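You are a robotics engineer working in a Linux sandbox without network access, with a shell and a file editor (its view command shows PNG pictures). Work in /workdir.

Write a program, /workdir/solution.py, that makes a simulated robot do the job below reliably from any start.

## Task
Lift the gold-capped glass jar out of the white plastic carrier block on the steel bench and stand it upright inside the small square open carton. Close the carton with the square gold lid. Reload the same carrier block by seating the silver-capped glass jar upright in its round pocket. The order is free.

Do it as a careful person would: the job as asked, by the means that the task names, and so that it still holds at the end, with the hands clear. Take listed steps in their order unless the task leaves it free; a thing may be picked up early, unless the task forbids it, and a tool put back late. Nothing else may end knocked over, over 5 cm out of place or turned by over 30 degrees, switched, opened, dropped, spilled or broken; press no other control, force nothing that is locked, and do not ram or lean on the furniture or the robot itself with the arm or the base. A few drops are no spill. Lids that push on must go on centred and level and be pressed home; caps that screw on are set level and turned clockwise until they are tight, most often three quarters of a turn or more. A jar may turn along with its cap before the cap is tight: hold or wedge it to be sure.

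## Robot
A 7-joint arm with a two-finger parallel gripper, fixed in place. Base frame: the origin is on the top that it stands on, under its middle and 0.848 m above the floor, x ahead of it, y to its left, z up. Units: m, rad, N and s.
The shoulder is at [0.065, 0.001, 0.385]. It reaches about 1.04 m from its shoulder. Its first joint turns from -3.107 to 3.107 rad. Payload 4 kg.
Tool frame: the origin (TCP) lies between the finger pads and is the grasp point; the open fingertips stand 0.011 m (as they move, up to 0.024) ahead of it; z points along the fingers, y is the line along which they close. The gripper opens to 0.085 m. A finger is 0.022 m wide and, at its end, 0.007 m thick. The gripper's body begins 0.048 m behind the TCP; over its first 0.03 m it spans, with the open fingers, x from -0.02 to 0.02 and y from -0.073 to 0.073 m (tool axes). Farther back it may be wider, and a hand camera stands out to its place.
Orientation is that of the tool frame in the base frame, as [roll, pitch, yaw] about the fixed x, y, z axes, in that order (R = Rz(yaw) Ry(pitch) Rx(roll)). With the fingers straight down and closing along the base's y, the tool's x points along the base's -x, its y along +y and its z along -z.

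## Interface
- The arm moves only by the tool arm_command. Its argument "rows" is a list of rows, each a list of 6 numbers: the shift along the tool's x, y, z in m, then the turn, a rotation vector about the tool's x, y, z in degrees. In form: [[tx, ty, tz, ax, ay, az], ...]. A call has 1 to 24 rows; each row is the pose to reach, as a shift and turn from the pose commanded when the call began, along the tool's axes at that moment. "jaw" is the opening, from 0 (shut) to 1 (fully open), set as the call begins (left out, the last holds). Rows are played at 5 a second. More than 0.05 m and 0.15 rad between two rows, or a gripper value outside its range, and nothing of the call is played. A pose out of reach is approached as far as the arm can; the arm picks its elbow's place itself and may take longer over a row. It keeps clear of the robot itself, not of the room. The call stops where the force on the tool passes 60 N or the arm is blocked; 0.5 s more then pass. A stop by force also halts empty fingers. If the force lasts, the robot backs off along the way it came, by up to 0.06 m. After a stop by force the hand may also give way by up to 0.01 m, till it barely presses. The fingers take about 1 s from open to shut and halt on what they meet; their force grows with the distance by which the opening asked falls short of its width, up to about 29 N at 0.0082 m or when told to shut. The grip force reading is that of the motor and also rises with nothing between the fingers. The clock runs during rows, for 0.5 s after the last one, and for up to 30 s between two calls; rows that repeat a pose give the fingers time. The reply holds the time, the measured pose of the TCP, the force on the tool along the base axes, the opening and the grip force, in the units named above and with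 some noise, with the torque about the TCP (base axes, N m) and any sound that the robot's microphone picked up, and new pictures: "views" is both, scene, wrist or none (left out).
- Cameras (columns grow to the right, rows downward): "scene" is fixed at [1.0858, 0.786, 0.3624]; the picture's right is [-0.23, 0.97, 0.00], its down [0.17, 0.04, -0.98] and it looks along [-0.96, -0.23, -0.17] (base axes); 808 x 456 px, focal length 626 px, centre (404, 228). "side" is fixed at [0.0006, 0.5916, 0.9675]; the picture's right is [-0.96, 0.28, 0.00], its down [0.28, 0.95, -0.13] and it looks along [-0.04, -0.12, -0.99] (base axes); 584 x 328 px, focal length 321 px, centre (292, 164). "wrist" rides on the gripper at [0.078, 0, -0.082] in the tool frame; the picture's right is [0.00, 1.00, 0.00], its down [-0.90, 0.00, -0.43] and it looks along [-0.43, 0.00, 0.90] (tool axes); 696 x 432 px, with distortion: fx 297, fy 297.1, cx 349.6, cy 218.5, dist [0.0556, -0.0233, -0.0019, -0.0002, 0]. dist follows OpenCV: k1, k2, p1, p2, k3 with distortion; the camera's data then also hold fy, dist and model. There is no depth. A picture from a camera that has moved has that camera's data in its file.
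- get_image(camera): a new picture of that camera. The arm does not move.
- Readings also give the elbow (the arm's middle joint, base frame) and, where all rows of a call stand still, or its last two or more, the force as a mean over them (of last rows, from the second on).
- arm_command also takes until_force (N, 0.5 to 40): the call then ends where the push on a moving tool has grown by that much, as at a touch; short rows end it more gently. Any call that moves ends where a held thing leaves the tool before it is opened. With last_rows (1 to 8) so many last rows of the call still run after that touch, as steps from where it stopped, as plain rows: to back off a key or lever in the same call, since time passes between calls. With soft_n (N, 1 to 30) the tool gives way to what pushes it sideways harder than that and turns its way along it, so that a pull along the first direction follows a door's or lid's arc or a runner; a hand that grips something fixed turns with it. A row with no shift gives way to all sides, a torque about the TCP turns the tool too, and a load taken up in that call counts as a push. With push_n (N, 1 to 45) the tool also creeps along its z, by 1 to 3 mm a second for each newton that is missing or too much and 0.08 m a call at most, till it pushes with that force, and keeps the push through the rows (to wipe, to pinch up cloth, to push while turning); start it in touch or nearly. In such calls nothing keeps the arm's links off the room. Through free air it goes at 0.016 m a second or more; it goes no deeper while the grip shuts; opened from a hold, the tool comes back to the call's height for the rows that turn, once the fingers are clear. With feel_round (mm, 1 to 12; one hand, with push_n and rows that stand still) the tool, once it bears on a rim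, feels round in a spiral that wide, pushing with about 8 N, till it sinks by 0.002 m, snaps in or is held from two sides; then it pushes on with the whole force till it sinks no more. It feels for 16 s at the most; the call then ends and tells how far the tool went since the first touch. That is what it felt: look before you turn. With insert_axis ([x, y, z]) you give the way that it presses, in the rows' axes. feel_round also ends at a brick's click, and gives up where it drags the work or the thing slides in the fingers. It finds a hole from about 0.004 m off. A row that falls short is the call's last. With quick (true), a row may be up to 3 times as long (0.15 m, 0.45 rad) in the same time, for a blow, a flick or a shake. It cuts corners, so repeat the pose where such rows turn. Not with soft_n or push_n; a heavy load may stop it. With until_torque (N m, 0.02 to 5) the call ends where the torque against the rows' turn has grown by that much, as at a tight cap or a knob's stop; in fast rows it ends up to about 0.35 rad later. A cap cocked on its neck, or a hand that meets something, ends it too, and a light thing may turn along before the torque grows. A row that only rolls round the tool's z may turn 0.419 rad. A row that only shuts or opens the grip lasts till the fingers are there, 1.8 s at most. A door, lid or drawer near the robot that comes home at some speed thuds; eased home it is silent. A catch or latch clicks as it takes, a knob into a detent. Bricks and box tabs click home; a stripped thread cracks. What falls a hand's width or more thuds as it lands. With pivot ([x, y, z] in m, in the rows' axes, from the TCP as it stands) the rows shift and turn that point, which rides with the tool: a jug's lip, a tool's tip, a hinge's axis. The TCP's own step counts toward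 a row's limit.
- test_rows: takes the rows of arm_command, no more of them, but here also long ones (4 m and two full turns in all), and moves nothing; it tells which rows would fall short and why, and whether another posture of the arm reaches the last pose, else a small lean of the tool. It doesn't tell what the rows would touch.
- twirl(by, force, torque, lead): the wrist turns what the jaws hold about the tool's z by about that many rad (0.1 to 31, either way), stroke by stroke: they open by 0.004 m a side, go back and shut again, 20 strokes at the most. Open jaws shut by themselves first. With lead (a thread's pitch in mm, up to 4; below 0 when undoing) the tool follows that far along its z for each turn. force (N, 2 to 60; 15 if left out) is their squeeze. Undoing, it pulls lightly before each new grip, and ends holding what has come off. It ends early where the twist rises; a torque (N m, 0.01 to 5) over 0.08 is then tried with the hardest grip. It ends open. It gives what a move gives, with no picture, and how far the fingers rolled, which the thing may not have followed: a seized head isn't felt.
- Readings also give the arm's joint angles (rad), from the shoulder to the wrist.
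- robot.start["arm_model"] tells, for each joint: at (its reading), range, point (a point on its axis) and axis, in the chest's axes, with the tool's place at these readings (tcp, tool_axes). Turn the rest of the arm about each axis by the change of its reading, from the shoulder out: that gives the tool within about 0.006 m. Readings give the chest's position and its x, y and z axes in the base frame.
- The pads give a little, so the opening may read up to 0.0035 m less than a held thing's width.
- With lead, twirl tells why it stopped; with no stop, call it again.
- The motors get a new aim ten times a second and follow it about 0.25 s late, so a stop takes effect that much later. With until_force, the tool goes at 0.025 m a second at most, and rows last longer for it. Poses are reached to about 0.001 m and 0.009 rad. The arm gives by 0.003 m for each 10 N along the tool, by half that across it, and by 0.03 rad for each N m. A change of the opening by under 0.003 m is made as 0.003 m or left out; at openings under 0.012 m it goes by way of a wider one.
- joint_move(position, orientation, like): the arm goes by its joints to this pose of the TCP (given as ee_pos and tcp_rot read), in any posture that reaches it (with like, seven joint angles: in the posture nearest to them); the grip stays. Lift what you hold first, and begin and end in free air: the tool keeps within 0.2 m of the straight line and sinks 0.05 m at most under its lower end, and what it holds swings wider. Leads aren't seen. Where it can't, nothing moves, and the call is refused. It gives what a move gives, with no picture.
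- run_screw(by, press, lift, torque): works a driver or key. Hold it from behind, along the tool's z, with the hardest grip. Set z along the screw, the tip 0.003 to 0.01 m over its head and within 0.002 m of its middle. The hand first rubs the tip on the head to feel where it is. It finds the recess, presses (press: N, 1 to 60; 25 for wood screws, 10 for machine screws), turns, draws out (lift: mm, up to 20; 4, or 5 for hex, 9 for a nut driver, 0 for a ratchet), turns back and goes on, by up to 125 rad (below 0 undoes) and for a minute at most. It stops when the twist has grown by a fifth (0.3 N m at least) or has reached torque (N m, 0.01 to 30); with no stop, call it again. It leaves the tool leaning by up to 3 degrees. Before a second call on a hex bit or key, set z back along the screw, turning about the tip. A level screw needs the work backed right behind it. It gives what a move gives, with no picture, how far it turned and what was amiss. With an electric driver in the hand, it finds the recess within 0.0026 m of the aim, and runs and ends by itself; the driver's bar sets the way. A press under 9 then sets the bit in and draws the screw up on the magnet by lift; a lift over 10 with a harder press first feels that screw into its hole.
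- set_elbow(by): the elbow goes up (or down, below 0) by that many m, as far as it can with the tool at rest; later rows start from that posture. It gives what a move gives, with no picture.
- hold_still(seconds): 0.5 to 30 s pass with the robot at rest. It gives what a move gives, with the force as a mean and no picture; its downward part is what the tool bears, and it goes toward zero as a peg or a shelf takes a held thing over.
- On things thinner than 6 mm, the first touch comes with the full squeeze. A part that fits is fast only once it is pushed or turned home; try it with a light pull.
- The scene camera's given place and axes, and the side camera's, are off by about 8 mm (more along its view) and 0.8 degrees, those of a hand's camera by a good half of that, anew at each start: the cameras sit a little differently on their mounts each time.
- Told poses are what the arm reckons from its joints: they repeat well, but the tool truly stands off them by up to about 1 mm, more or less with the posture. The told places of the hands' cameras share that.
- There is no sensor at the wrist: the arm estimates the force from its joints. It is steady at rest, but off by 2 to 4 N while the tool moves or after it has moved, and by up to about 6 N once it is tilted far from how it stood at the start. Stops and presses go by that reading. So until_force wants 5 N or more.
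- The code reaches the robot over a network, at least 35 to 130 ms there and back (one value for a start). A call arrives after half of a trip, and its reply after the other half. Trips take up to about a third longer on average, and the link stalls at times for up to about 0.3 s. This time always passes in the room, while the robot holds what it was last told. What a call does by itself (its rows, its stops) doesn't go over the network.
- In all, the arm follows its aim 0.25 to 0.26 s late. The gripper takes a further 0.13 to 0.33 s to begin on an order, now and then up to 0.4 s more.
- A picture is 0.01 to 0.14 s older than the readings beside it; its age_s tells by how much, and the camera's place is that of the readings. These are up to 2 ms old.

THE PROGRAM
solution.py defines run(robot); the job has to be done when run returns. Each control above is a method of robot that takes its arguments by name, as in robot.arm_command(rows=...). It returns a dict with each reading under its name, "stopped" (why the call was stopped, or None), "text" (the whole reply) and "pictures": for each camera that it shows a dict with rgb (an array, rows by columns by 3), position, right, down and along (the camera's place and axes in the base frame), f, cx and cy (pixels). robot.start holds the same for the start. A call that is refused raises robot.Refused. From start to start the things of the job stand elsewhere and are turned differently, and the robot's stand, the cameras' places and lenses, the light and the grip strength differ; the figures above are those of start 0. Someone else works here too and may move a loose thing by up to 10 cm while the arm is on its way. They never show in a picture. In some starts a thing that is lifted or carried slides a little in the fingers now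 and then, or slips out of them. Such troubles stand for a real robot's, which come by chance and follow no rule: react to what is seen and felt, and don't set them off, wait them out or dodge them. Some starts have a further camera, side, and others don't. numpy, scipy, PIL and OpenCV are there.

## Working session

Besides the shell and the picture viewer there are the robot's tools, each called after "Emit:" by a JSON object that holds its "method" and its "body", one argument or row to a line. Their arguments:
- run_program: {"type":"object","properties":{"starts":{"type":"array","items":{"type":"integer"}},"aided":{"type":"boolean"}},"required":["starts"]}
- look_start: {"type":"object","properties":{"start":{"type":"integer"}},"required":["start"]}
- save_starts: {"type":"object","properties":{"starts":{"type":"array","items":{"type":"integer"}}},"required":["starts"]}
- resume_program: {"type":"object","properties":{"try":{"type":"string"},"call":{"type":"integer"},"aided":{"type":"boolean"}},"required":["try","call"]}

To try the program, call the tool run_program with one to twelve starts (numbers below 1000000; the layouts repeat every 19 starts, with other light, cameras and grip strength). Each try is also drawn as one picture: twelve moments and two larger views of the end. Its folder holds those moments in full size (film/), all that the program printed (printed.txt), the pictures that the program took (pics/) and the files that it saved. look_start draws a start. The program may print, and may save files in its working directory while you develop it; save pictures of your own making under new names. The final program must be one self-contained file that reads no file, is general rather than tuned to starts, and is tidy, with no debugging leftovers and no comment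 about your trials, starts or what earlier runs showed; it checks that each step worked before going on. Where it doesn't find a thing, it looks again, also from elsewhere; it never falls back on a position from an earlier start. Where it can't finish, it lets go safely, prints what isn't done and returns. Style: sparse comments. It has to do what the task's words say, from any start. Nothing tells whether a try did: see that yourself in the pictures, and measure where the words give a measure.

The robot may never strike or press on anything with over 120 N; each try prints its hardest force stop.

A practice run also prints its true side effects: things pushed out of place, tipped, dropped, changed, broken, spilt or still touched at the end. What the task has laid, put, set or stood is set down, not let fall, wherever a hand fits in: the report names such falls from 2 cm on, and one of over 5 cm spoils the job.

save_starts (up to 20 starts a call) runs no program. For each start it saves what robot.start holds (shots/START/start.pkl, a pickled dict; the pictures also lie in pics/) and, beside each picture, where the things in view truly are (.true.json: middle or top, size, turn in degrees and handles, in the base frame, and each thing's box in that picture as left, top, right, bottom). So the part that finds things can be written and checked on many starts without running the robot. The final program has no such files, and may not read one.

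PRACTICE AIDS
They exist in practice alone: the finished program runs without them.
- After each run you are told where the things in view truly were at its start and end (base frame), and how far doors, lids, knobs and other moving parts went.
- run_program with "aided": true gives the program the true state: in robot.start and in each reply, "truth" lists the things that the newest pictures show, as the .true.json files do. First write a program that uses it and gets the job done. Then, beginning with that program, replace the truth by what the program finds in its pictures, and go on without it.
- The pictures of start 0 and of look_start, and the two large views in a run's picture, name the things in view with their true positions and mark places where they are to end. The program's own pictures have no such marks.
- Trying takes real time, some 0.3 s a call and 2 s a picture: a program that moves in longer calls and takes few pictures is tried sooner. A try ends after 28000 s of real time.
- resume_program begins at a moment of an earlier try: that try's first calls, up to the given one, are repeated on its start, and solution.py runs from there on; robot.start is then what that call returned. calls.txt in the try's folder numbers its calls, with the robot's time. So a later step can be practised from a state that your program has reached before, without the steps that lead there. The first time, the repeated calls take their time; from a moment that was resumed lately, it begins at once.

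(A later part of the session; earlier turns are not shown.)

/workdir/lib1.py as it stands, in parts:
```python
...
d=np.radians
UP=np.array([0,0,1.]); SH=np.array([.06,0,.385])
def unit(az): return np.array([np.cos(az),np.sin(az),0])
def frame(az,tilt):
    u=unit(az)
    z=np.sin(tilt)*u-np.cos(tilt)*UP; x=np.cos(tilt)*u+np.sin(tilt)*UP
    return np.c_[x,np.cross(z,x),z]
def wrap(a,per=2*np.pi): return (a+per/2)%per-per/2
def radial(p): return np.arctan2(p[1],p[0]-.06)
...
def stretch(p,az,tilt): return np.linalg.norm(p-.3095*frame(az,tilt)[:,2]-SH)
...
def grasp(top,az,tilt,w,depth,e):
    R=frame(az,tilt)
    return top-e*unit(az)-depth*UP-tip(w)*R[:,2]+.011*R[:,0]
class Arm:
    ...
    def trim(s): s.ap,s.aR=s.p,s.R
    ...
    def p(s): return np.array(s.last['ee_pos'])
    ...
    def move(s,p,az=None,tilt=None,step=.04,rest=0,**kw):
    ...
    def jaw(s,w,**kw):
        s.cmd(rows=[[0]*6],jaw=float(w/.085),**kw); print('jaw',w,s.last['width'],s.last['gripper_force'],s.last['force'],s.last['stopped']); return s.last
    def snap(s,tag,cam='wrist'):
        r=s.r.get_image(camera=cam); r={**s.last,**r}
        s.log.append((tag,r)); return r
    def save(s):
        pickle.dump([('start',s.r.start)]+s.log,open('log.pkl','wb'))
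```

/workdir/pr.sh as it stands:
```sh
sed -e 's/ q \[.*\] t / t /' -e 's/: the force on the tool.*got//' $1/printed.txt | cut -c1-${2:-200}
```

```bash
cd /workdir
mkdir -p src; cat > src/plan0.py <<'E'
import numpy as np
from lib1 import *
BODY=np.array([(0,s*y,z,r) for s in(-1,1) for y,z,r in((.046,.003,.011),(.05,-.015,.014),(.052,-.045,.024),(.048,-.07,.025))]+
  [(0,0,-.085,.04),(0,0,-.12,.043),(0,0,-.16,.047),(0,0,-.2,.048),(0,0,-.25,.05),(0,0,-.31,.055),(.078,0,-.095,.032),(.055,0,-.17,.045)])
def clearance(p,az,tilt,obs):
    c=p+BODY[:,:3]@frame(az,tilt).T; best=1
    for x,y,r,h in obs:
        dr=np.hypot(c[:,0]-x,c[:,1]-y)-r; dz=c[:,2]-h
        best=min(best,(np.hypot(np.maximum(dr,0),np.maximum(dz,0))+np.minimum(np.maximum(dr,dz),0)-BODY[:,3]).min())
    return best
def cost(p,az,tilt,obs,rise):
    s=max(stretch(p,az,tilt),stretch(p+rise*UP,az,tilt))
    if s>.729: return np.inf
    return 60*max(0,s-.70)+150*max(0,.02-clearance(p,az,tilt,obs))+.5*wrap(az-radial(p))**2
E
cat > solution.py <<'E'
import sys; sys.path.insert(0,'/workdir'); sys.path.insert(0,'/workdir/src')
from lib1 import *
from plan0 import *
import lib1
LOG=open('log.txt','w')
def print(*x): LOG.write(' '.join(map(str,x))+'\n'); LOG.flush()
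lib1.print=print
T={}
LID,BOX,SIL,GOLD,PUCK='carton lid','jar carton','silver-capped cream jar','gold-capped cream jar','puck'
def upd(r):
    for t in r.get('truth',[]):
        if t['name'] in (LID,BOX,SIL,GOLD,PUCK):
            c=np.array(t.get('centre',t.get('top')))
            if t['name'] in T and np.linalg.norm(T[t['name']][0]-c)>.0015: print('   truth',t['name'],c,t['yaw'],t.get('tilt'))
            T[t['name']]=(c,d(t['yaw']))
def at(n,z): return np.array([*T[n][0][:2],z])
def obs(*skip):
    o={PUCK:[(.04,.111),(.085,.04)],SIL:[(.028,.049)],BOX:[(.045,.058)],LID:[(.05,.016)]}
    return [(*T[n][0][:2],r,h) for n in o if n not in skip for r,h in o[n]]
def off(t): return .011*np.cos(2*t)*(1-.5*np.sin(2*t))
def choose(src,dst,w,depth,sq):
    best=(np.inf,)
    for t in d(np.arange(0,56,2.5)):
        tot=.6*t; azs=[]
        for n,z in (src,dst):
            c=at(n,z); r=radial(c)
            cand=r+wrap(T[n][1]-r,np.pi/2)+d(np.array([0,-90,90])) if sq else r+d(np.arange(-60,61,15))
            cs=[cost(grasp(c,az,t,w,depth,off(t)),az,t,obs(n,src[0]),.07) for az in cand]
            tot+=min(cs); azs.append(cand[np.argmin(cs)])
        if tot<best[0]: best=(tot,t,*azs)
    print('PLAN',best[0],np.degrees(best[1:])); return best[1:]
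class Lost(Exception): pass
def run(robot):
    a=Arm(robot); upd(robot.start)
    def look(tag): upd(a.snap(tag))
    def carry(*x,**k):
        a.move(*x,**k)
        if a.last['stopped'] and 'left' in a.last['stopped']:
            print('LOST',a.last['text']); look('lost'); a.last=robot.hold_still(seconds=2); look('lost'); upd(a.snap('lost','scene'))
            a.move(a.ap+.1*UP,jaw=1,rest=3); look('lost'); raise Lost
    def transfer(tag,src,dst,w,depth,sq,lift,entry,gap):
        for k in range(4):
            c=at(*src); t,az,az2=choose(src,dst,w,depth,sq); u=unit(az)
            g=grasp(c,az,t,w,depth,off(t)); back=(.078*np.cos(t)-.082*np.sin(t)+.17*np.tan(t-d(15)))*u
            if k==0: a.move([*a.ap[:2],max(a.ap[2],.17)]); a.move([*(g-back)[:2],max(.17,g[2]+.08)],az,t,jaw=1)
            a.move(g+.08*UP-back,az,t,rest=3); look(tag+' hover')
            if np.linalg.norm(c-at(*src))>.002: continue
            a.move(g+.025*UP,az,t,rest=3); look(tag+' near')
            if np.linalg.norm(c-at(*src))>.002: continue
            a.move(g,step=.005,until_force=8); look(tag+' at')
            if np.linalg.norm(c-at(*src))<.002: break
            a.move(g+.05*UP)
        if sq: a.jaw(.0795); a.jaw(.0756)
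        else: a.jaw(0)
        carry(g+(lift-c[2])*UP,step=.015,rest=3); look(tag+' up')
        u=unit(az2); back=(.078*np.cos(t)-.082*np.sin(t)+(.15 if sq else .17)*np.tan(t-d(7 if sq else 9)))*u
        for k in range(4):
            c=at(*dst); g=grasp(c,az2,t,w,depth,off(t))
            if k==0: carry([*(g-back)[:2],a.ap[2]],az2,t,step=.03)
            carry(g+(entry+.015)*UP-back,az2,t,step=.02,rest=3); look(tag+' over')
            if np.linalg.norm(c-at(*dst))>.002:
                if sq: az2=az2+wrap(T[dst[0]][1]-az2,np.pi/2)
                continue
            carry(g+(entry+.012)*UP,az2,t,step=.02,rest=3); look(tag+' above')
            if np.linalg.norm(c-at(*dst))<.002: break
        a.trim(); carry(g+(entry+.004)*UP,az2,t,rest=2)
        carry(g+gap*UP,step=.003,until_force=9); look(tag+' in')
        a.jaw(min(.085,w+.012)); a.move(a.ap+.02*UP); a.move(g+.07*UP-.5*back,jaw=1,rest=3); look(tag+' after')
    try:
        a.move([*a.p[:2],.45])
        az=radial(T[LID][0])
        a.move(np.array([.06,0,.44])+unit(az)*.64,az,d(25),rest=3); look('survey')
        mid=(at(LID,0)+at(BOX,0)+at(SIL,0)+at(PUCK,0))/4; az=radial(mid); r=min(np.linalg.norm(mid[:2]-[.06,0]),.68)
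        a.move(np.array([.06,0,.27])+unit(az)*r-.03*unit(az+d(40)),az+d(40),d(20),rest=3); look('survey2')
        a.move(np.array([.06,0,.25])+unit(az)*r-.08*unit(az-d(40)),az-d(40),d(35),rest=3); look('survey3')
        transfer('gold',(PUCK,.111),(BOX,.052),.056,.012,False,.152,.051,.015)
        transfer('sil',(SIL,.049),(PUCK,.111),.056,.016,False,.152,.027,-.001)
        transfer('lid',(LID,.016),(BOX,.058),.077,.013,True,.14,.012,0)
    except Lost: pass
    finally:
        a.save()
E
```

```text
(no output)
```

Emit:
{"method": "run_program", "body": {
  "starts": [0,2,4,6,7,8],
  "aided": true
}}

```text
start 0: the program ran to its end; ended at 59 s after 46 calls; force stops 0; side effects: none; picture: runs/011_start0/film.png
truly, at the start (base frame, m): gift box top [0.016, 0.744, 0.003], turned -5.0 degrees; carton lid middle [0.164, 0.729, 0.008], turned -97.0 degrees; jar carton middle [0.016, 0.744, 0.027], turned -5.0 degrees; silver-capped cream jar middle [0.21, 0.54, 0.021], turned -90.0 degrees; puck top [0.025, 0.5, 0.062], turned -90.0 degrees; jar cap middle [0.025, 0.5, 0.1], turned -90.0 degrees; jar puck middle [0.025, 0.5, 0.044], turned -90.0 degrees
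truly, at the end (base frame, m): gift box top [0.016, 0.744, 0.003], turned -5.0 degrees; carton lid middle [0.164, 0.729, 0.008], turned -97.0 degrees; jar carton middle [0.016, 0.744, 0.027], turned -5.0 degrees; silver-capped cream jar middle [0.341, 0.462, 0.028], turned -95.0 degrees; puck top [0.025, 0.5, 0.062], turned -90.0 degrees; jar cap middle [0.341, 0.462, 0.011], turned -95.0 degrees; inner plug middle [0.364, 0.543, 0.007], turned -90.0 degrees; jar puck middle [0.025, 0.5, 0.044], turned -90.0 degrees; inner plug middle [0.364, 0.607, 0.007], turned -90.0 degrees; press ram middle [0.46, 0.36, 0.185], slid to -0.0 (shut 0.0, open 0.056); check scale middle [0.265, 0.345, 0.009], turned -90.0 degrees; inner plug middle [0.364, 0.672, 0.007], turned -90.0 degrees; jar cap middle [0.435, 0.543, 0.015], turned -90.0 degrees; press lever middle [0.455, 0.322, 0.302], turned to -0.0 degrees (shut 0.0, open 90.0); closure tray middle [0.4, 0.64, 0.006], turned -90.0 degrees; jar cap middle [0.435, 0.607, 0.015], turned -90.0 degrees
truly, parts that move: packing drawer slides from 0 (shut) to 340 (open) mm: 0 at the start, 0 to 0 on the way, 0 at the end; check scale tare button slides from 0 (shut) to 2 (open) mm: -0 at the start, -0 to -0 on the way, -0 at the end; outfeed start button slides from 0 (shut) to 3 (open) mm: -0 at the start, -0 to -0 on the way, -0 at the end; capper button slides from 0 (shut) to 3 (open) mm: -0 at the start, -0 to -0 on the way, -0 at the end; outfeed stop button slides from 0 (shut) to 3 (open) mm: -0 at the start, -0 to -0 on the way, -0 at the end; press ram slides from 0 (shut) to 56 (open) mm: -0 at the start, -0 to -0 on the way, -0 at the end; press lever turns from 0 (shut) to 90 (open) degrees: -0 at the start, -0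 to -0 on the way, -0 at the end

start 2: the program ran to its end; ended at 55 s after 46 calls; force stops 0; side effects: none; picture: runs/011_start2/film.png
truly, at the start (base frame, m): gold-capped cream jar middle [0.025, 0.5, 0.083], turned -90.0 degrees; gift box top [0.044, 0.722, 0.003], turned -170.0 degrees; carton lid middle [0.185, 0.755, 0.008], turned 39.0 degrees; jar carton middle [0.044, 0.722, 0.027], turned -170.0 degrees; silver-capped cream jar middle [0.21, 0.54, 0.021], turned -90.0 degrees; puck top [0.025, 0.5, 0.062], turned -90.0 degrees; press lever middle [0.455, 0.322, 0.302], turned to -0.0 degrees (shut 0.0, open 90.0); press ram middle [0.46, 0.36, 0.185], slid to -0.0 (shut 0.0, open 0.056); capper button middle [0.29, 0.185, 0.068], slid to -0.0 (shut 0.0, open 0.003); outfeed start button middle [0.205, 0.18, 0.068], slid to -0.0 (shut 0.0, open 0.003); check scale middle [0.265, 0.345, 0.009], turned -90.0 degrees; check scale tare button middle [0.179, 0.29, 0.019], slid to -0.0 (shut 0.0, open 0.002); counter reset button middle [0.29, 0.125, 0.068], slid to -0.0 (shut 0.0, open 0.003); outfeed stop button middle [0.205, 0.12, 0.068], slid to -0.0 (shut 0.0, open 0.003); jar cap middle [0.21, 0.54, 0.038], turned -90.0 degrees; jar cap middle [0.025, 0.5, 0.1], turned -90.0 degrees
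truly, at the end (base frame, m): gift box top [0.044, 0.722, 0.003], turned -170.0 degrees; carton lid middle [0.185, 0.755, 0.008], turned 39.0 degrees; jar carton middle [0.044, 0.722, 0.027], turned -170.0 degrees; silver-capped cream jar middle [0.223, 0.537, 0.021], turned -98.0 degrees; puck top [0.025, 0.5, 0.062], turned -90.0 degrees; jar cap middle [0.223, 0.537, 0.038], turned -98.0 degrees; inner plug middle [0.364, 0.543, 0.007], turned -90.0 degrees; jar puck middle [0.025, 0.5, 0.044], turned -90.0 degrees; inner plug middle [0.364, 0.607, 0.007], turned -90.0 degrees; check scale middle [0.265, 0.345, 0.009], turned -90.0 degrees; inner plug middle [0.364, 0.672, 0.007], turned -90.0 degrees; jar cap middle [0.044, 0.722, 0.042], turned -94.0 degrees; jar cap middle [0.435, 0.543, 0.015], turned -90.0 degrees; closure tray middle [0.4, 0.64, 0.006], turned -90.0 degrees; press ram middle [0.46, 0.36, 0.185], slid to -0.0 (shut 0.0, open 0.056); jar cap middle [0.435, 0.607, 0.015], turned -90.0 degrees
truly, parts that move: press lever turns from 0 (shut) to 90 (open) degrees: -0 at the start, -0 to -0 on the way, -0 at the end; press ram slides from 0 (shut) to 56 (open) mm: -0 at the start, -0 to -0 on the way, -0 at the end; capper button slides from 0 (shut) to 3 (open) mm: -0 at the start, -0 to -0 on the way, -0 at the end; outfeed start button slides from 0 (shut) to 3 (open) mm: -0 at the start, -0 to -0 on the way, -0 at the end; check scale tare button slides from 0 (shut) to 2 (open) mm: -0 at the start, -0 to -0 on the way, -0 at the end; counter reset button slides from 0 (shut) to 3 (open) mm: -0 at the start, -0 to -0 on the way, -0 at the end; outfeed stop button slides from 0 (shut) to 3 (open) mm: -0 at the start, -0 to -0 on the way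, -0 at the end; packing drawer slides from 0 (shut) to 340 (open) mm: 0 at the start, 0 to 0 on the way, 0 at the end

start 4: the program ran to its end; ended at 90 s after 78 calls; force stops 0; side effects: none; picture: runs/011_start4/film.png
truly, at the start (base frame, m): gold-capped cream jar middle [0.55, -0.025, 0.083], turned 180.0 degrees; gift box top [0.833, 0.026, 0.003], turned 46.0 degrees; carton lid middle [0.969, -0.142, 0.008], turned 80.0 degrees; jar carton middle [0.833, 0.026, 0.027], turned 46.0 degrees; silver-capped cream jar middle [0.59, -0.21, 0.021], turned 180.0 degrees; puck top [0.55, -0.025, 0.062], turned 180.0 degrees; press ram middle [0.41, -0.46, 0.185], slid to -0.0 (shut 0.0, open 0.056); check scale middle [0.395, -0.265, 0.009], turned 180.0 degrees; check scale tare button middle [0.34, -0.179, 0.019], slid to -0.0 (shut 0.0, open 0.002); outfeed start button middle [0.23, -0.205, 0.068], slid to -0.0 (shut 0.0, open 0.003); capper button middle [0.235, -0.29, 0.068], slid to -0.0 (shut 0.0, open 0.003); jar cap middle [0.59, -0.21, 0.038], turned 180.0 degrees; jar cap middle [0.55, -0.025, 0.1], turned 180.0 degrees; counter reset button middle [0.175, -0.29, 0.068], slid to -0.0 (shut 0.0, open 0.003); outfeed stop button middle [0.17, -0.205, 0.068], slid to -0.0 (shut 0.0, open 0.003); inner plug middle [0.593, -0.364, 0.007], turned 180.0 degrees
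truly, at the end (base frame, m): gift box top [0.833, 0.026, 0.003], turned 46.0 degrees; carton lid middle [0.833, 0.025, 0.05], turned 136.0 degrees; jar carton middle [0.833, 0.026, 0.027], turned 46.0 degrees; silver-capped cream jar middle [0.549, -0.024, 0.083], turned -161.0 degrees; puck top [0.549, -0.024, 0.062], turned 180.0 degrees; jar cap middle [0.834, 0.027, 0.042], turned -175.0 degrees; jar cap middle [0.549, -0.024, 0.1], turned -161.0 degrees; jar puck middle [0.549, -0.024, 0.044], turned 180.0 degrees; packing drawer middle [0.57, -0.053, -0.11], slid to 0.0 (shut 0.0, open 0.34); inner plug middle [0.786, -0.364, 0.007], turned 180.0 degrees; inner plug middle [0.722, -0.364, 0.007], turned 180.0 degrees; inner plug middle [0.657, -0.364, 0.007], turned 180.0 degrees; closure tray middle [0.69, -0.4, 0.006], turned 180.0 degrees; inner plug middle [0.593, -0.364, 0.007], turned 180.0 degrees; packing tray middle [0.935, -0.4, 0.015], turned -90.0 degrees; jar cap middle [0.786, -0.435, 0.015], turned 180.0 degrees
truly, parts that move: press ram slides from 0 (shut) to 56 (open) mm: -0 at the start, -0 to -0 on the way, -0 at the end; check scale tare button slides from 0 (shut) to 2 (open) mm: -0 at the start, -0 to -0 on the way, -0 at the end; outfeed start button slides from 0 (shut) to 3 (open) mm: -0 at the start, -0 to -0 on the way, -0 at the end; capper button slides from 0 (shut) to 3 (open) mm: -0 at the start, -0 to -0 on the way, -0 at the end; counter reset button slides from 0 (shut) to 3 (open) mm: -0 at the start, -0 to -0 on the way, -0 at the end; outfeed stop button slides from 0 (shut) to 3 (open) mm: -0 at the start, -0 to -0 on the way, -0 at the end; packing drawer slides from 0 (shut) to 340 (open) mm: 0 at the start, 0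 to 0 on the way, 0 at the end

start 6: the program ran to its end; ended at 100 s after 77 calls; force stops 0; side effects: none; picture: runs/011_start6/film.png
truly, at the start (base frame, m): gift box top [0.07, 0.79, 0.003], turned -176.0 degrees; carton lid middle [0.23, 0.881, 0.008], turned -133.0 degrees; jar carton middle [0.07, 0.79, 0.027], turned -176.0 degrees; silver-capped cream jar middle [0.21, 0.54, 0.021], turned -90.0 degrees; puck top [0.025, 0.5, 0.062], turned -90.0 degrees; press lever middle [0.455, 0.322, 0.302], turned to -0.0 degrees (shut 0.0, open 90.0); press ram middle [0.46, 0.36, 0.185], slid to -0.0 (shut 0.0, open 0.056); capper button middle [0.29, 0.185, 0.068], slid to -0.0 (shut 0.0, open 0.003); counter reset button middle [0.29, 0.125, 0.068], slid to -0.0 (shut 0.0, open 0.003); outfeed start button middle [0.205, 0.18, 0.068], slid to -0.0 (shut 0.0, open 0.003); outfeed speed dial middle [0.315, 0.055, 0.072], turned to 60.0 degrees (shut 0.0, open 120.0); check scale middle [0.265, 0.345, 0.009], turned -90.0 degrees; outfeed stop button middle [0.205, 0.12, 0.068], slid to -0.0 (shut 0.0, open 0.003); check scale tare button middle [0.179, 0.29, 0.019], slid to -0.0 (shut 0.0, open 0.002); gripper lift switch middle [0.205, 0.045, 0.072], turned to 0.0 degrees (shut 0.0, open 90.0); emergency stop button middle [0.315, -0.025, 0.088], slid to 0.0 (shut 0.0, open 0.008)
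truly, at the end (base frame, m): gift box top [0.07, 0.79, 0.003], turned -176.0 degrees; carton lid middle [0.07, 0.79, 0.05], turned -86.0 degrees; jar carton middle [0.07, 0.79, 0.027], turned -176.0 degrees; silver-capped cream jar middle [0.025, 0.5, 0.083], turned -71.0 degrees; puck top [0.025, 0.5, 0.062], turned -90.0 degrees; jar cap middle [0.07, 0.791, 0.042], turned -96.0 degrees; jar cap middle [0.025, 0.5, 0.1], turned -71.0 degrees; jar puck middle [0.025, 0.5, 0.044], turned -90.0 degrees; inner plug middle [0.364, 0.736, 0.007], turned -90.0 degrees; packing drawer middle [0.052, 0.52, -0.11], slid to 0.0 (shut 0.0, open 0.34); inner plug middle [0.364, 0.672, 0.007], turned -90.0 degrees; inner plug middle [0.364, 0.607, 0.007], turned -90.0 degrees; closure tray middle [0.4, 0.64, 0.006], turned -90.0 degrees; inner plug middle [0.364, 0.543, 0.007], turned -90.0 degrees; jar cap middle [0.435, 0.736, 0.015], turned -90.0 degrees; jar cap middle [0.435, 0.672, 0.015], turned -90.0 degrees
truly, parts that move: press lever turns from 0 (shut) to 90 (open) degrees: -0 at the start, -0 to -0 on the way, -0 at the end; press ram slides from 0 (shut) to 56 (open) mm: -0 at the start, -0 to -0 on the way, -0 at the end; capper button slides from 0 (shut) to 3 (open) mm: -0 at the start, -0 to -0 on the way, -0 at the end; counter reset button slides from 0 (shut) to 3 (open) mm: -0 at the start, -0 to -0 on the way, -0 at the end; outfeed start button slides from 0 (shut) to 3 (open) mm: -0 at the start, -0 to -0 on the way, -0 at the end; outfeed speed dial turns from 0 (shut) to 120 (open) degrees: 60 at the start, 60 to 60 on the way, 60 at the end; outfeed stop button slides from 0 (shut) to 3 (open) mm: -0 at the start, -0 to -0 on the way, -0 at the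 end; check scale tare button slides from 0 (shut) to 2 (open) mm: -0 at the start, -0 to -0 on the way, -0 at the end

start 7: the program ran to its end; ended at 98 s after 87 calls; force stops 0; side effects: none; picture: runs/011_start7/film.png
truly, at the start (base frame, m): gold-capped cream jar middle [0.025, 0.45, 0.083], turned -90.0 degrees; gift box top [0.041, 0.582, 0.003], turned -74.0 degrees; carton lid middle [0.147, 0.715, 0.008], turned 57.0 degrees; jar carton middle [0.041, 0.582, 0.027], turned -74.0 degrees; silver-capped cream jar middle [0.21, 0.49, 0.021], turned -90.0 degrees; puck top [0.025, 0.45, 0.062], turned -90.0 degrees; jar cap middle [0.025, 0.45, 0.1], turned -90.0 degrees; jar puck middle [0.025, 0.45, 0.044], turned -90.0 degrees
truly, at the end (base frame, m): gift box top [0.03, 0.613, 0.003], turned -74.0 degrees; carton lid middle [0.044, 0.55, 0.033], turned -74.0 degrees; jar carton middle [0.03, 0.613, 0.027], turned -74.0 degrees; silver-capped cream jar middle [0.025, 0.45, 0.083], turned -69.0 degrees; puck top [0.025, 0.45, 0.062], turned -90.0 degrees; jar cap middle [0.031, 0.611, 0.042], turned -94.0 degrees; jar cap middle [0.025, 0.45, 0.1], turned -69.0 degrees; jar puck middle [0.025, 0.45, 0.044], turned -90.0 degrees; inner plug middle [0.364, 0.557, 0.007], turned -90.0 degrees; inner plug middle [0.364, 0.622, 0.007], turned -90.0 degrees; inner plug middle [0.364, 0.493, 0.007], turned -90.0 degrees; inner plug middle [0.364, 0.686, 0.007], turned -90.0 degrees; check scale middle [0.265, 0.295, 0.009], turned -90.0 degrees; closure tray middle [0.4, 0.59, 0.006], turned -90.0 degrees; check scale tare button middle [0.179, 0.24, 0.019], slid to -0.0 (shut 0.0, open 0.002); jar cap middle [0.435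, 0.557, 0.015], turned -90.0 degrees
truly, parts that move: check scale tare button slides from 0 (shut) to 2 (open) mm: -0 at the start, -0 to -0 on the way, -0 at the end; outfeed start button slides from 0 (shut) to 3 (open) mm: -0 at the start, -0 to -0 on the way, -0 at the end; capper button slides from 0 (shut) to 3 (open) mm: -0 at the start, -0 to -0 on the way, -0 at the end; outfeed stop button slides from 0 (shut) to 3 (open) mm: -0 at the start, -0 to -0 on the way, -0 at the end; counter reset button slides from 0 (shut) to 3 (open) mm: -0 at the start, -0 to -0 on the way, -0 at the end

start 8: the program ran to its end; ended at 98 s after 77 calls; force stops 0; side effects: none; picture: runs/011_start8/film.png
truly, at the start (base frame, m): gold-capped cream jar middle [0.025, 0.55, 0.083], turned -90.0 degrees; gift box top [0.04, 0.872, 0.003], turned 63.0 degrees; carton lid middle [0.19, 0.883, 0.008], turned 22.0 degrees; jar carton middle [0.04, 0.872, 0.027], turned 63.0 degrees; silver-capped cream jar middle [0.21, 0.59, 0.021], turned -90.0 degrees; puck top [0.025, 0.55, 0.062], turned -90.0 degrees; jar cap middle [0.025, 0.55, 0.1], turned -90.0 degrees; jar puck middle [0.025, 0.55, 0.044], turned -90.0 degrees; check scale tare button middle [0.179, 0.34, 0.019], slid to -0.0 (shut 0.0, open 0.002); outfeed start button middle [0.205, 0.23, 0.068], slid to -0.0 (shut 0.0, open 0.003); jar cap middle [0.21, 0.59, 0.038], turned -90.0 degrees; check scale middle [0.265, 0.395, 0.009], turned -90.0 degrees; press lever middle [0.455, 0.372, 0.302], turned to -0.0 degrees (shut 0.0, open 90.0); outfeed stop button middle [0.205, 0.17, 0.068], slid to -0.0 (shut 0.0, open 0.003); capper button middle [0.29, 0.235, 0.068], slid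 to -0.0 (shut 0.0, open 0.003); press ram middle [0.46, 0.41, 0.185], slid to -0.0 (shut 0.0, open 0.056)
truly, at the end (base frame, m): gift box top [0.041, 0.875, 0.003], turned 63.0 degrees; carton lid middle [0.041, 0.875, 0.05], turned -27.0 degrees; jar carton middle [0.041, 0.875, 0.027], turned 63.0 degrees; puck top [0.025, 0.55, 0.062], turned -90.0 degrees; jar cap middle [0.039, 0.876, 0.042], turned -94.0 degrees; jar cap middle [0.025, 0.551, 0.1], turned -72.0 degrees; jar puck middle [0.025, 0.55, 0.044], turned -90.0 degrees; packing drawer middle [0.052, 0.57, -0.11], slid to 0.0 (shut 0.0, open 0.34); inner plug middle [0.364, 0.786, 0.007], turned -90.0 degrees; inner plug middle [0.364, 0.722, 0.007], turned -90.0 degrees; seals drawer middle [0.053, 1.13, -0.11], slid to 0.0 (shut 0.0, open 0.34); inner plug middle [0.364, 0.657, 0.007], turned -90.0 degrees; closure tray middle [0.4, 0.69, 0.006], turned -90.0 degrees; packing tray middle [0.4, 0.935, 0.015], turned 0.0 degrees; inner plug middle [0.364, 0.593, 0.007], turned -90.0 degrees; jar cap middle [0.435, 0.786, 0.015], turned -90.0 degrees
truly, parts that move: check scale tare button slides from 0 (shut) to 2 (open) mm: -0 at the start, -0 to -0 on the way, -0 at the end; outfeed start button slides from 0 (shut) to 3 (open) mm: -0 at the start, -0 to -0 on the way, -0 at the end; press lever turns from 0 (shut) to 90 (open) degrees: -0 at the start, -0 to -0 on the way, -0 at the end; outfeed stop button slides from 0 (shut) to 3 (open) mm: -0 at the start, -0 to -0 on the way, -0 at the end; capper button slides from 0 (shut) to 3 (open) mm: -0 at the start, -0 to -0 on the way, -0 at the end; press ram slides from 0 (shut) to 56 (open) mm: -0 at the start, -0 to -0 on the way, -0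 at the end; packing drawer slides from 0 (shut) to 340 (open) mm: 0 at the start, 0 to 0 on the way, 0 at the end; counter reset button slides from 0 (shut) to 3 (open) mm: -0 at the start, -0 to -0 on the way, -0 at the end
```

```bash
cd /workdir; for d in runs/011_*; do echo == $d; grep -E "PLAN|LOST|stopped" $d/log.txt | sed -e 's/ q \[.*\] t / t /' -e 's/: the force on the tool.*got//' | cut -c1-220; done
```

```text
== runs/011_start0
PLAN 0.10471975511965977 [10.     94.0042 93.3845]
PLAN 0.0 [ 0.     74.4759 94.0042]
move [0.21   0.54   0.1559] 74 0 err [1.3 1.4 1.2] [-0.9544 -3.4636  4.1505] F [0.8, 0.5, -1.0] w 0.0451 0.0 stopped in row 9: the held thing left the tool; the commanded pose is now the measured one t 54.0 
LOST time_s: 54.0
stopped in row 9: the held thing left the tool; the commanded pose is now the measured one
== runs/011_start2
PLAN 0.05235987755982988 [ 5.     94.0042 91.2695]
PLAN 0.0 [ 0.     74.4759 94.0042]
move [0.21   0.54   0.1559] 74 0 err [  0.5  -0.5 -30.5] [-1.2289 -4.4252  0.1505] F [-0.7, 1.6, -1.9] w 0.0395 1.4 stopped in row 5: the held thing left the tool; the commanded pose is now the measured one t 50.5 
LOST time_s: 50.5
stopped in row 5: the held thing left the tool; the commanded pose is now the measured one
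== runs/011_start4
PLAN 0.15707963267948963 [15.     -2.9207  1.9264]
PLAN 0.0 [  0.     -21.6148  -2.8098]
PLAN 0.8325460386375017 [ 50. -10.  46.]
== runs/011_start6
PLAN 0.18325957145940458 [17.5    94.0042 89.2748]
PLAN 0.0 [ 0.     74.4759 94.0042]
move [0.025  0.5    0.1139] 94 0 err [ 0.  -0.6 12.5] [-5.8758 -2.0028 -1.6775] F [0.0, -1.2, -0.6] w 0.056 34.2 stopped in row 9 t 63.2 
PLAN 2.1754556505139333 [50. 47. 94.]
== runs/011_start7
PLAN 0.0 [ 0.     94.4474 91.8698]
PLAN 0.0 [ 0.     72.9795 94.4474]
PLAN 0.1862848499704501 [  5.  57. 106.]
== runs/011_start8
PLAN 0.36651914291880916 [35.     93.6412 91.3139]
PLAN 0.0 [ 0.     75.7355 93.6412]
PLAN 1.3638669752665897 [ 55. 112.  63.]
```

```bash
cd /workdir && ls && cat lib1.py && cat src/plan0.py && cat solution.py
```

```text
__pycache__
lib0.py
lib1.py
pics
pr.sh
runs
shots
show.py
solution.py
src
start0
tmp
import numpy as np, pickle
from scipy.spatial.transform import Rotation as Ro
np.set_printoptions(precision=4, suppress=True, linewidth=200)
d=np.radians
UP=np.array([0,0,1.]); SH=np.array([.06,0,.385])
def unit(az): return np.array([np.cos(az),np.sin(az),0])
def frame(az,tilt):
    u=unit(az)
    z=np.sin(tilt)*u-np.cos(tilt)*UP; x=np.cos(tilt)*u+np.sin(tilt)*UP
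    return np.c_[x,np.cross(z,x),z]
def wrap(a,per=2*np.pi): return (a+per/2)%per-per/2
def radial(p): return np.arctan2(p[1],p[0]-.06)
def tip(w): return np.interp(w,[0,.03,.056,.077,.085],[.0242,.0236,.0199,.014,.0109])
def stretch(p,az,tilt): return np.linalg.norm(p-.3095*frame(az,tilt)[:,2]-SH)
def angles(R):
    az=np.arctan2(R[1,1],R[0,1])+np.pi/2
    return az,np.arctan2(R[:,2]@unit(az),-R[2,2])
def grasp(top,az,tilt,w,depth,e):
    R=frame(az,tilt)
    return top-e*unit(az)-depth*UP-tip(w)*R[:,2]+.011*R[:,0]
class Arm:
    def __init__(s,robot):
        s.r=robot; s.last=robot.start; s.log=[]; s.trim()
    def trim(s): s.ap,s.aR=s.p,s.R
    @property
    def p(s): return np.array(s.last['ee_pos'])
    @property
    def R(s): return Ro.from_euler('xyz',s.last['tcp_rot']).as_matrix()
    def move(s,p,az=None,tilt=None,step=.04,rest=0,**kw):
        p=np.array(p,float); p0,R0=s.ap,s.aR; a0,t0=angles(R0)
        a0=radial(p0)+wrap(a0-radial(p0))
        if az is None: az=a0
        if tilt is None: tilt=t0
        az=radial(p)+wrap(az-radial(p))
        n=int(max(1,np.ceil(np.linalg.norm(p-p0)/step),np.ceil(np.hypot(az-a0,tilt-t0)/.13)))
        if n+rest>24:
            s.move((p+p0)/2,(az+a0)/2,(tilt+t0)/2,step,**{k:v for k,v in kw.items() if k=='until_force'})
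            if s.last['stopped']: return s.last
            return s.move(p,az,tilt,step,rest,**kw)
        rows=[]
        for k in range(1,n+1):
            f=k/n
            rows.append([*(R0.T@(p-p0)*f),*Ro.from_matrix(R0.T@frame(a0+f*(az-a0),t0+f*(tilt-t0))).as_rotvec(degrees=True)])
        rows+=[rows[-1]]*rest
        s.cmd(rows=[[float(v) for v in r] for r in rows],**kw)
        if s.last['stopped']:
            f=np.clip((s.p-p0)@(p-p0)/max((p-p0)@(p-p0),1e-9),0,1); s.ap=p0+f*(p-p0); s.aR=frame(a0+f*(az-a0),t0+f*(tilt-t0))
        else: s.ap,s.aR=p,frame(az,tilt)
        print('move',p,round(np.degrees(az)),round(np.degrees(tilt)),'err',(s.p-p)*1e3,Ro.from_matrix(s.R@frame(az,tilt).T).as_rotvec()*1e3,'F',s.last['force'],'w',s.last['width'],s.last['gripper_force'],s.last['stopped'],'q',s.last['joint angles'],'t',s.last['time_s'],s.last.get('sound',''))
        return s.last
    def cmd(s,**kw):
        s.last=s.r.arm_command(**kw); return s.last
    def jaw(s,w,**kw):
        s.cmd(rows=[[0]*6],jaw=float(w/.085),**kw); print('jaw',w,s.last['width'],s.last['gripper_force'],s.last['force'],s.last['stopped']); return s.last
    def snap(s,tag,cam='wrist'):
        r=s.r.get_image(camera=cam); r={**s.last,**r}
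        s.log.append((tag,r)); return r
    def save(s):
        pickle.dump([('start',s.r.start)]+s.log,open('log.pkl','wb'))
import numpy as np
from lib1 import *
BODY=np.array([(0,s*y,z,r) for s in(-1,1) for y,z,r in((.046,.003,.011),(.05,-.015,.014),(.052,-.045,.024),(.048,-.07,.025))]+
  [(0,0,-.085,.04),(0,0,-.12,.043),(0,0,-.16,.047),(0,0,-.2,.048),(0,0,-.25,.05),(0,0,-.31,.055),(.078,0,-.095,.032),(.055,0,-.17,.045)])
def clearance(p,az,tilt,obs):
    c=p+BODY[:,:3]@frame(az,tilt).T; best=1
    for x,y,r,h in obs:
        dr=np.hypot(c[:,0]-x,c[:,1]-y)-r; dz=c[:,2]-h
        best=min(best,(np.hypot(np.maximum(dr,0),np.maximum(dz,0))+np.minimum(np.maximum(dr,dz),0)-BODY[:,3]).min())
    return best
def cost(p,az,tilt,obs,rise):
    s=max(stretch(p,az,tilt),stretch(p+rise*UP,az,tilt))
    if s>.729: return np.inf
    return 60*max(0,s-.70)+150*max(0,.02-clearance(p,az,tilt,obs))+.5*wrap(az-radial(p))**2
import sys; sys.path.insert(0,'/workdir'); sys.path.insert(0,'/workdir/src')
from lib1 import *
from plan0 import *
import lib1
LOG=open('log.txt','w')
def print(*x): LOG.write(' '.join(map(str,x))+'\n'); LOG.flush()
lib1.print=print
T={}
LID,BOX,SIL,GOLD,PUCK='carton lid','jar carton','silver-capped cream jar','gold-capped cream jar','puck'
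def upd(r):
    for t in r.get('truth',[]):
        if t['name'] in (LID,BOX,SIL,GOLD,PUCK):
            c=np.array(t.get('centre',t.get('top')))
            if t['name'] in T and np.linalg.norm(T[t['name']][0]-c)>.0015: print('   truth',t['name'],c,t['yaw'],t.get('tilt'))
            T[t['name']]=(c,d(t['yaw']))
def at(n,z): return np.array([*T[n][0][:2],z])
def obs(*skip):
    o={PUCK:[(.04,.111),(.085,.04)],SIL:[(.028,.049)],BOX:[(.045,.058)],LID:[(.05,.016)]}
    return [(*T[n][0][:2],r,h) for n in o if n not in skip for r,h in o[n]]
def off(t): return .011*np.cos(2*t)*(1-.5*np.sin(2*t))
def choose(src,dst,w,depth,sq):
    best=(np.inf,)
    for t in d(np.arange(0,56,2.5)):
        tot=.6*t; azs=[]
        for n,z in (src,dst):
            c=at(n,z); r=radial(c)
            cand=r+wrap(T[n][1]-r,np.pi/2)+d(np.array([0,-90,90])) if sq else r+d(np.arange(-60,61,15))
            cs=[cost(grasp(c,az,t,w,depth,off(t)),az,t,obs(n,src[0]),.07) for az in cand]
            tot+=min(cs); azs.append(cand[np.argmin(cs)])
        if tot<best[0]: best=(tot,t,*azs)
    print('PLAN',best[0],np.degrees(best[1:])); return best[1:]
class Lost(Exception): pass
def run(robot):
    a=Arm(robot); upd(robot.start)
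    def look(tag): upd(a.snap(tag))
    def carry(*x,**k):
        a.move(*x,**k)
        if a.last['stopped'] and 'left' in a.last['stopped']:
            print('LOST',a.last['text']); look('lost'); a.last=robot.hold_still(seconds=2); look('lost'); upd(a.snap('lost','scene'))
            a.move(a.ap+.1*UP,jaw=1,rest=3); look('lost'); raise Lost
    def transfer(tag,src,dst,w,depth,sq,lift,entry,gap):
        for k in range(4):
            c=at(*src); t,az,az2=choose(src,dst,w,depth,sq); u=unit(az)
            g=grasp(c,az,t,w,depth,off(t)); back=(.078*np.cos(t)-.082*np.sin(t)+.17*np.tan(t-d(15)))*u
            if k==0: a.move([*a.ap[:2],max(a.ap[2],.17)]); a.move([*(g-back)[:2],max(.17,g[2]+.08)],az,t,jaw=1)
            a.move(g+.08*UP-back,az,t,rest=3); look(tag+' hover')
            if np.linalg.norm(c-at(*src))>.002: continue
            a.move(g+.025*UP,az,t,rest=3); look(tag+' near')
            if np.linalg.norm(c-at(*src))>.002: continue
            a.move(g,step=.005,until_force=8); look(tag+' at')
            if np.linalg.norm(c-at(*src))<.002: break
            a.move(g+.05*UP)
        if sq: a.jaw(.0795); a.jaw(.0756)
        else: a.jaw(0)
        carry(g+(lift-c[2])*UP,step=.015,rest=3); look(tag+' up')
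        u=unit(az2); back=(.078*np.cos(t)-.082*np.sin(t)+(.15 if sq else .17)*np.tan(t-d(7 if sq else 9)))*u
        for k in range(4):
            c=at(*dst); g=grasp(c,az2,t,w,depth,off(t))
            if k==0: carry([*(g-back)[:2],a.ap[2]],az2,t,step=.03)
            carry(g+(entry+.015)*UP-back,az2,t,step=.02,rest=3); look(tag+' over')
            if np.linalg.norm(c-at(*dst))>.002:
                if sq: az2=az2+wrap(T[dst[0]][1]-az2,np.pi/2)
                continue
            carry(g+(entry+.012)*UP,az2,t,step=.02,rest=3); look(tag+' above')
            if np.linalg.norm(c-at(*dst))<.002: break
        a.trim(); carry(g+(entry+.004)*UP,az2,t,rest=2)
        carry(g+gap*UP,step=.003,until_force=9); look(tag+' in')
        a.jaw(min(.085,w+.012)); a.move(a.ap+.02*UP); a.move(g+.07*UP-.5*back,jaw=1,rest=3); look(tag+' after')
    try:
        a.move([*a.p[:2],.45])
        az=radial(T[LID][0])
        a.move(np.array([.06,0,.44])+unit(az)*.64,az,d(25),rest=3); look('survey')
        mid=(at(LID,0)+at(BOX,0)+at(SIL,0)+at(PUCK,0))/4; az=radial(mid); r=min(np.linalg.norm(mid[:2]-[.06,0]),.68)
        a.move(np.array([.06,0,.27])+unit(az)*r-.03*unit(az+d(40)),az+d(40),d(20),rest=3); look('survey2')
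        a.move(np.array([.06,0,.25])+unit(az)*r-.08*unit(az-d(40)),az-d(40),d(35),rest=3); look('survey3')
        transfer('gold',(PUCK,.111),(BOX,.052),.056,.012,False,.152,.051,.015)
        transfer('sil',(SIL,.049),(PUCK,.111),.056,.016,False,.152,.027,-.001)
        transfer('lid',(LID,.016),(BOX,.058),.077,.013,True,.14,.012,0)
    except Lost: pass
    finally:
        a.save()
```

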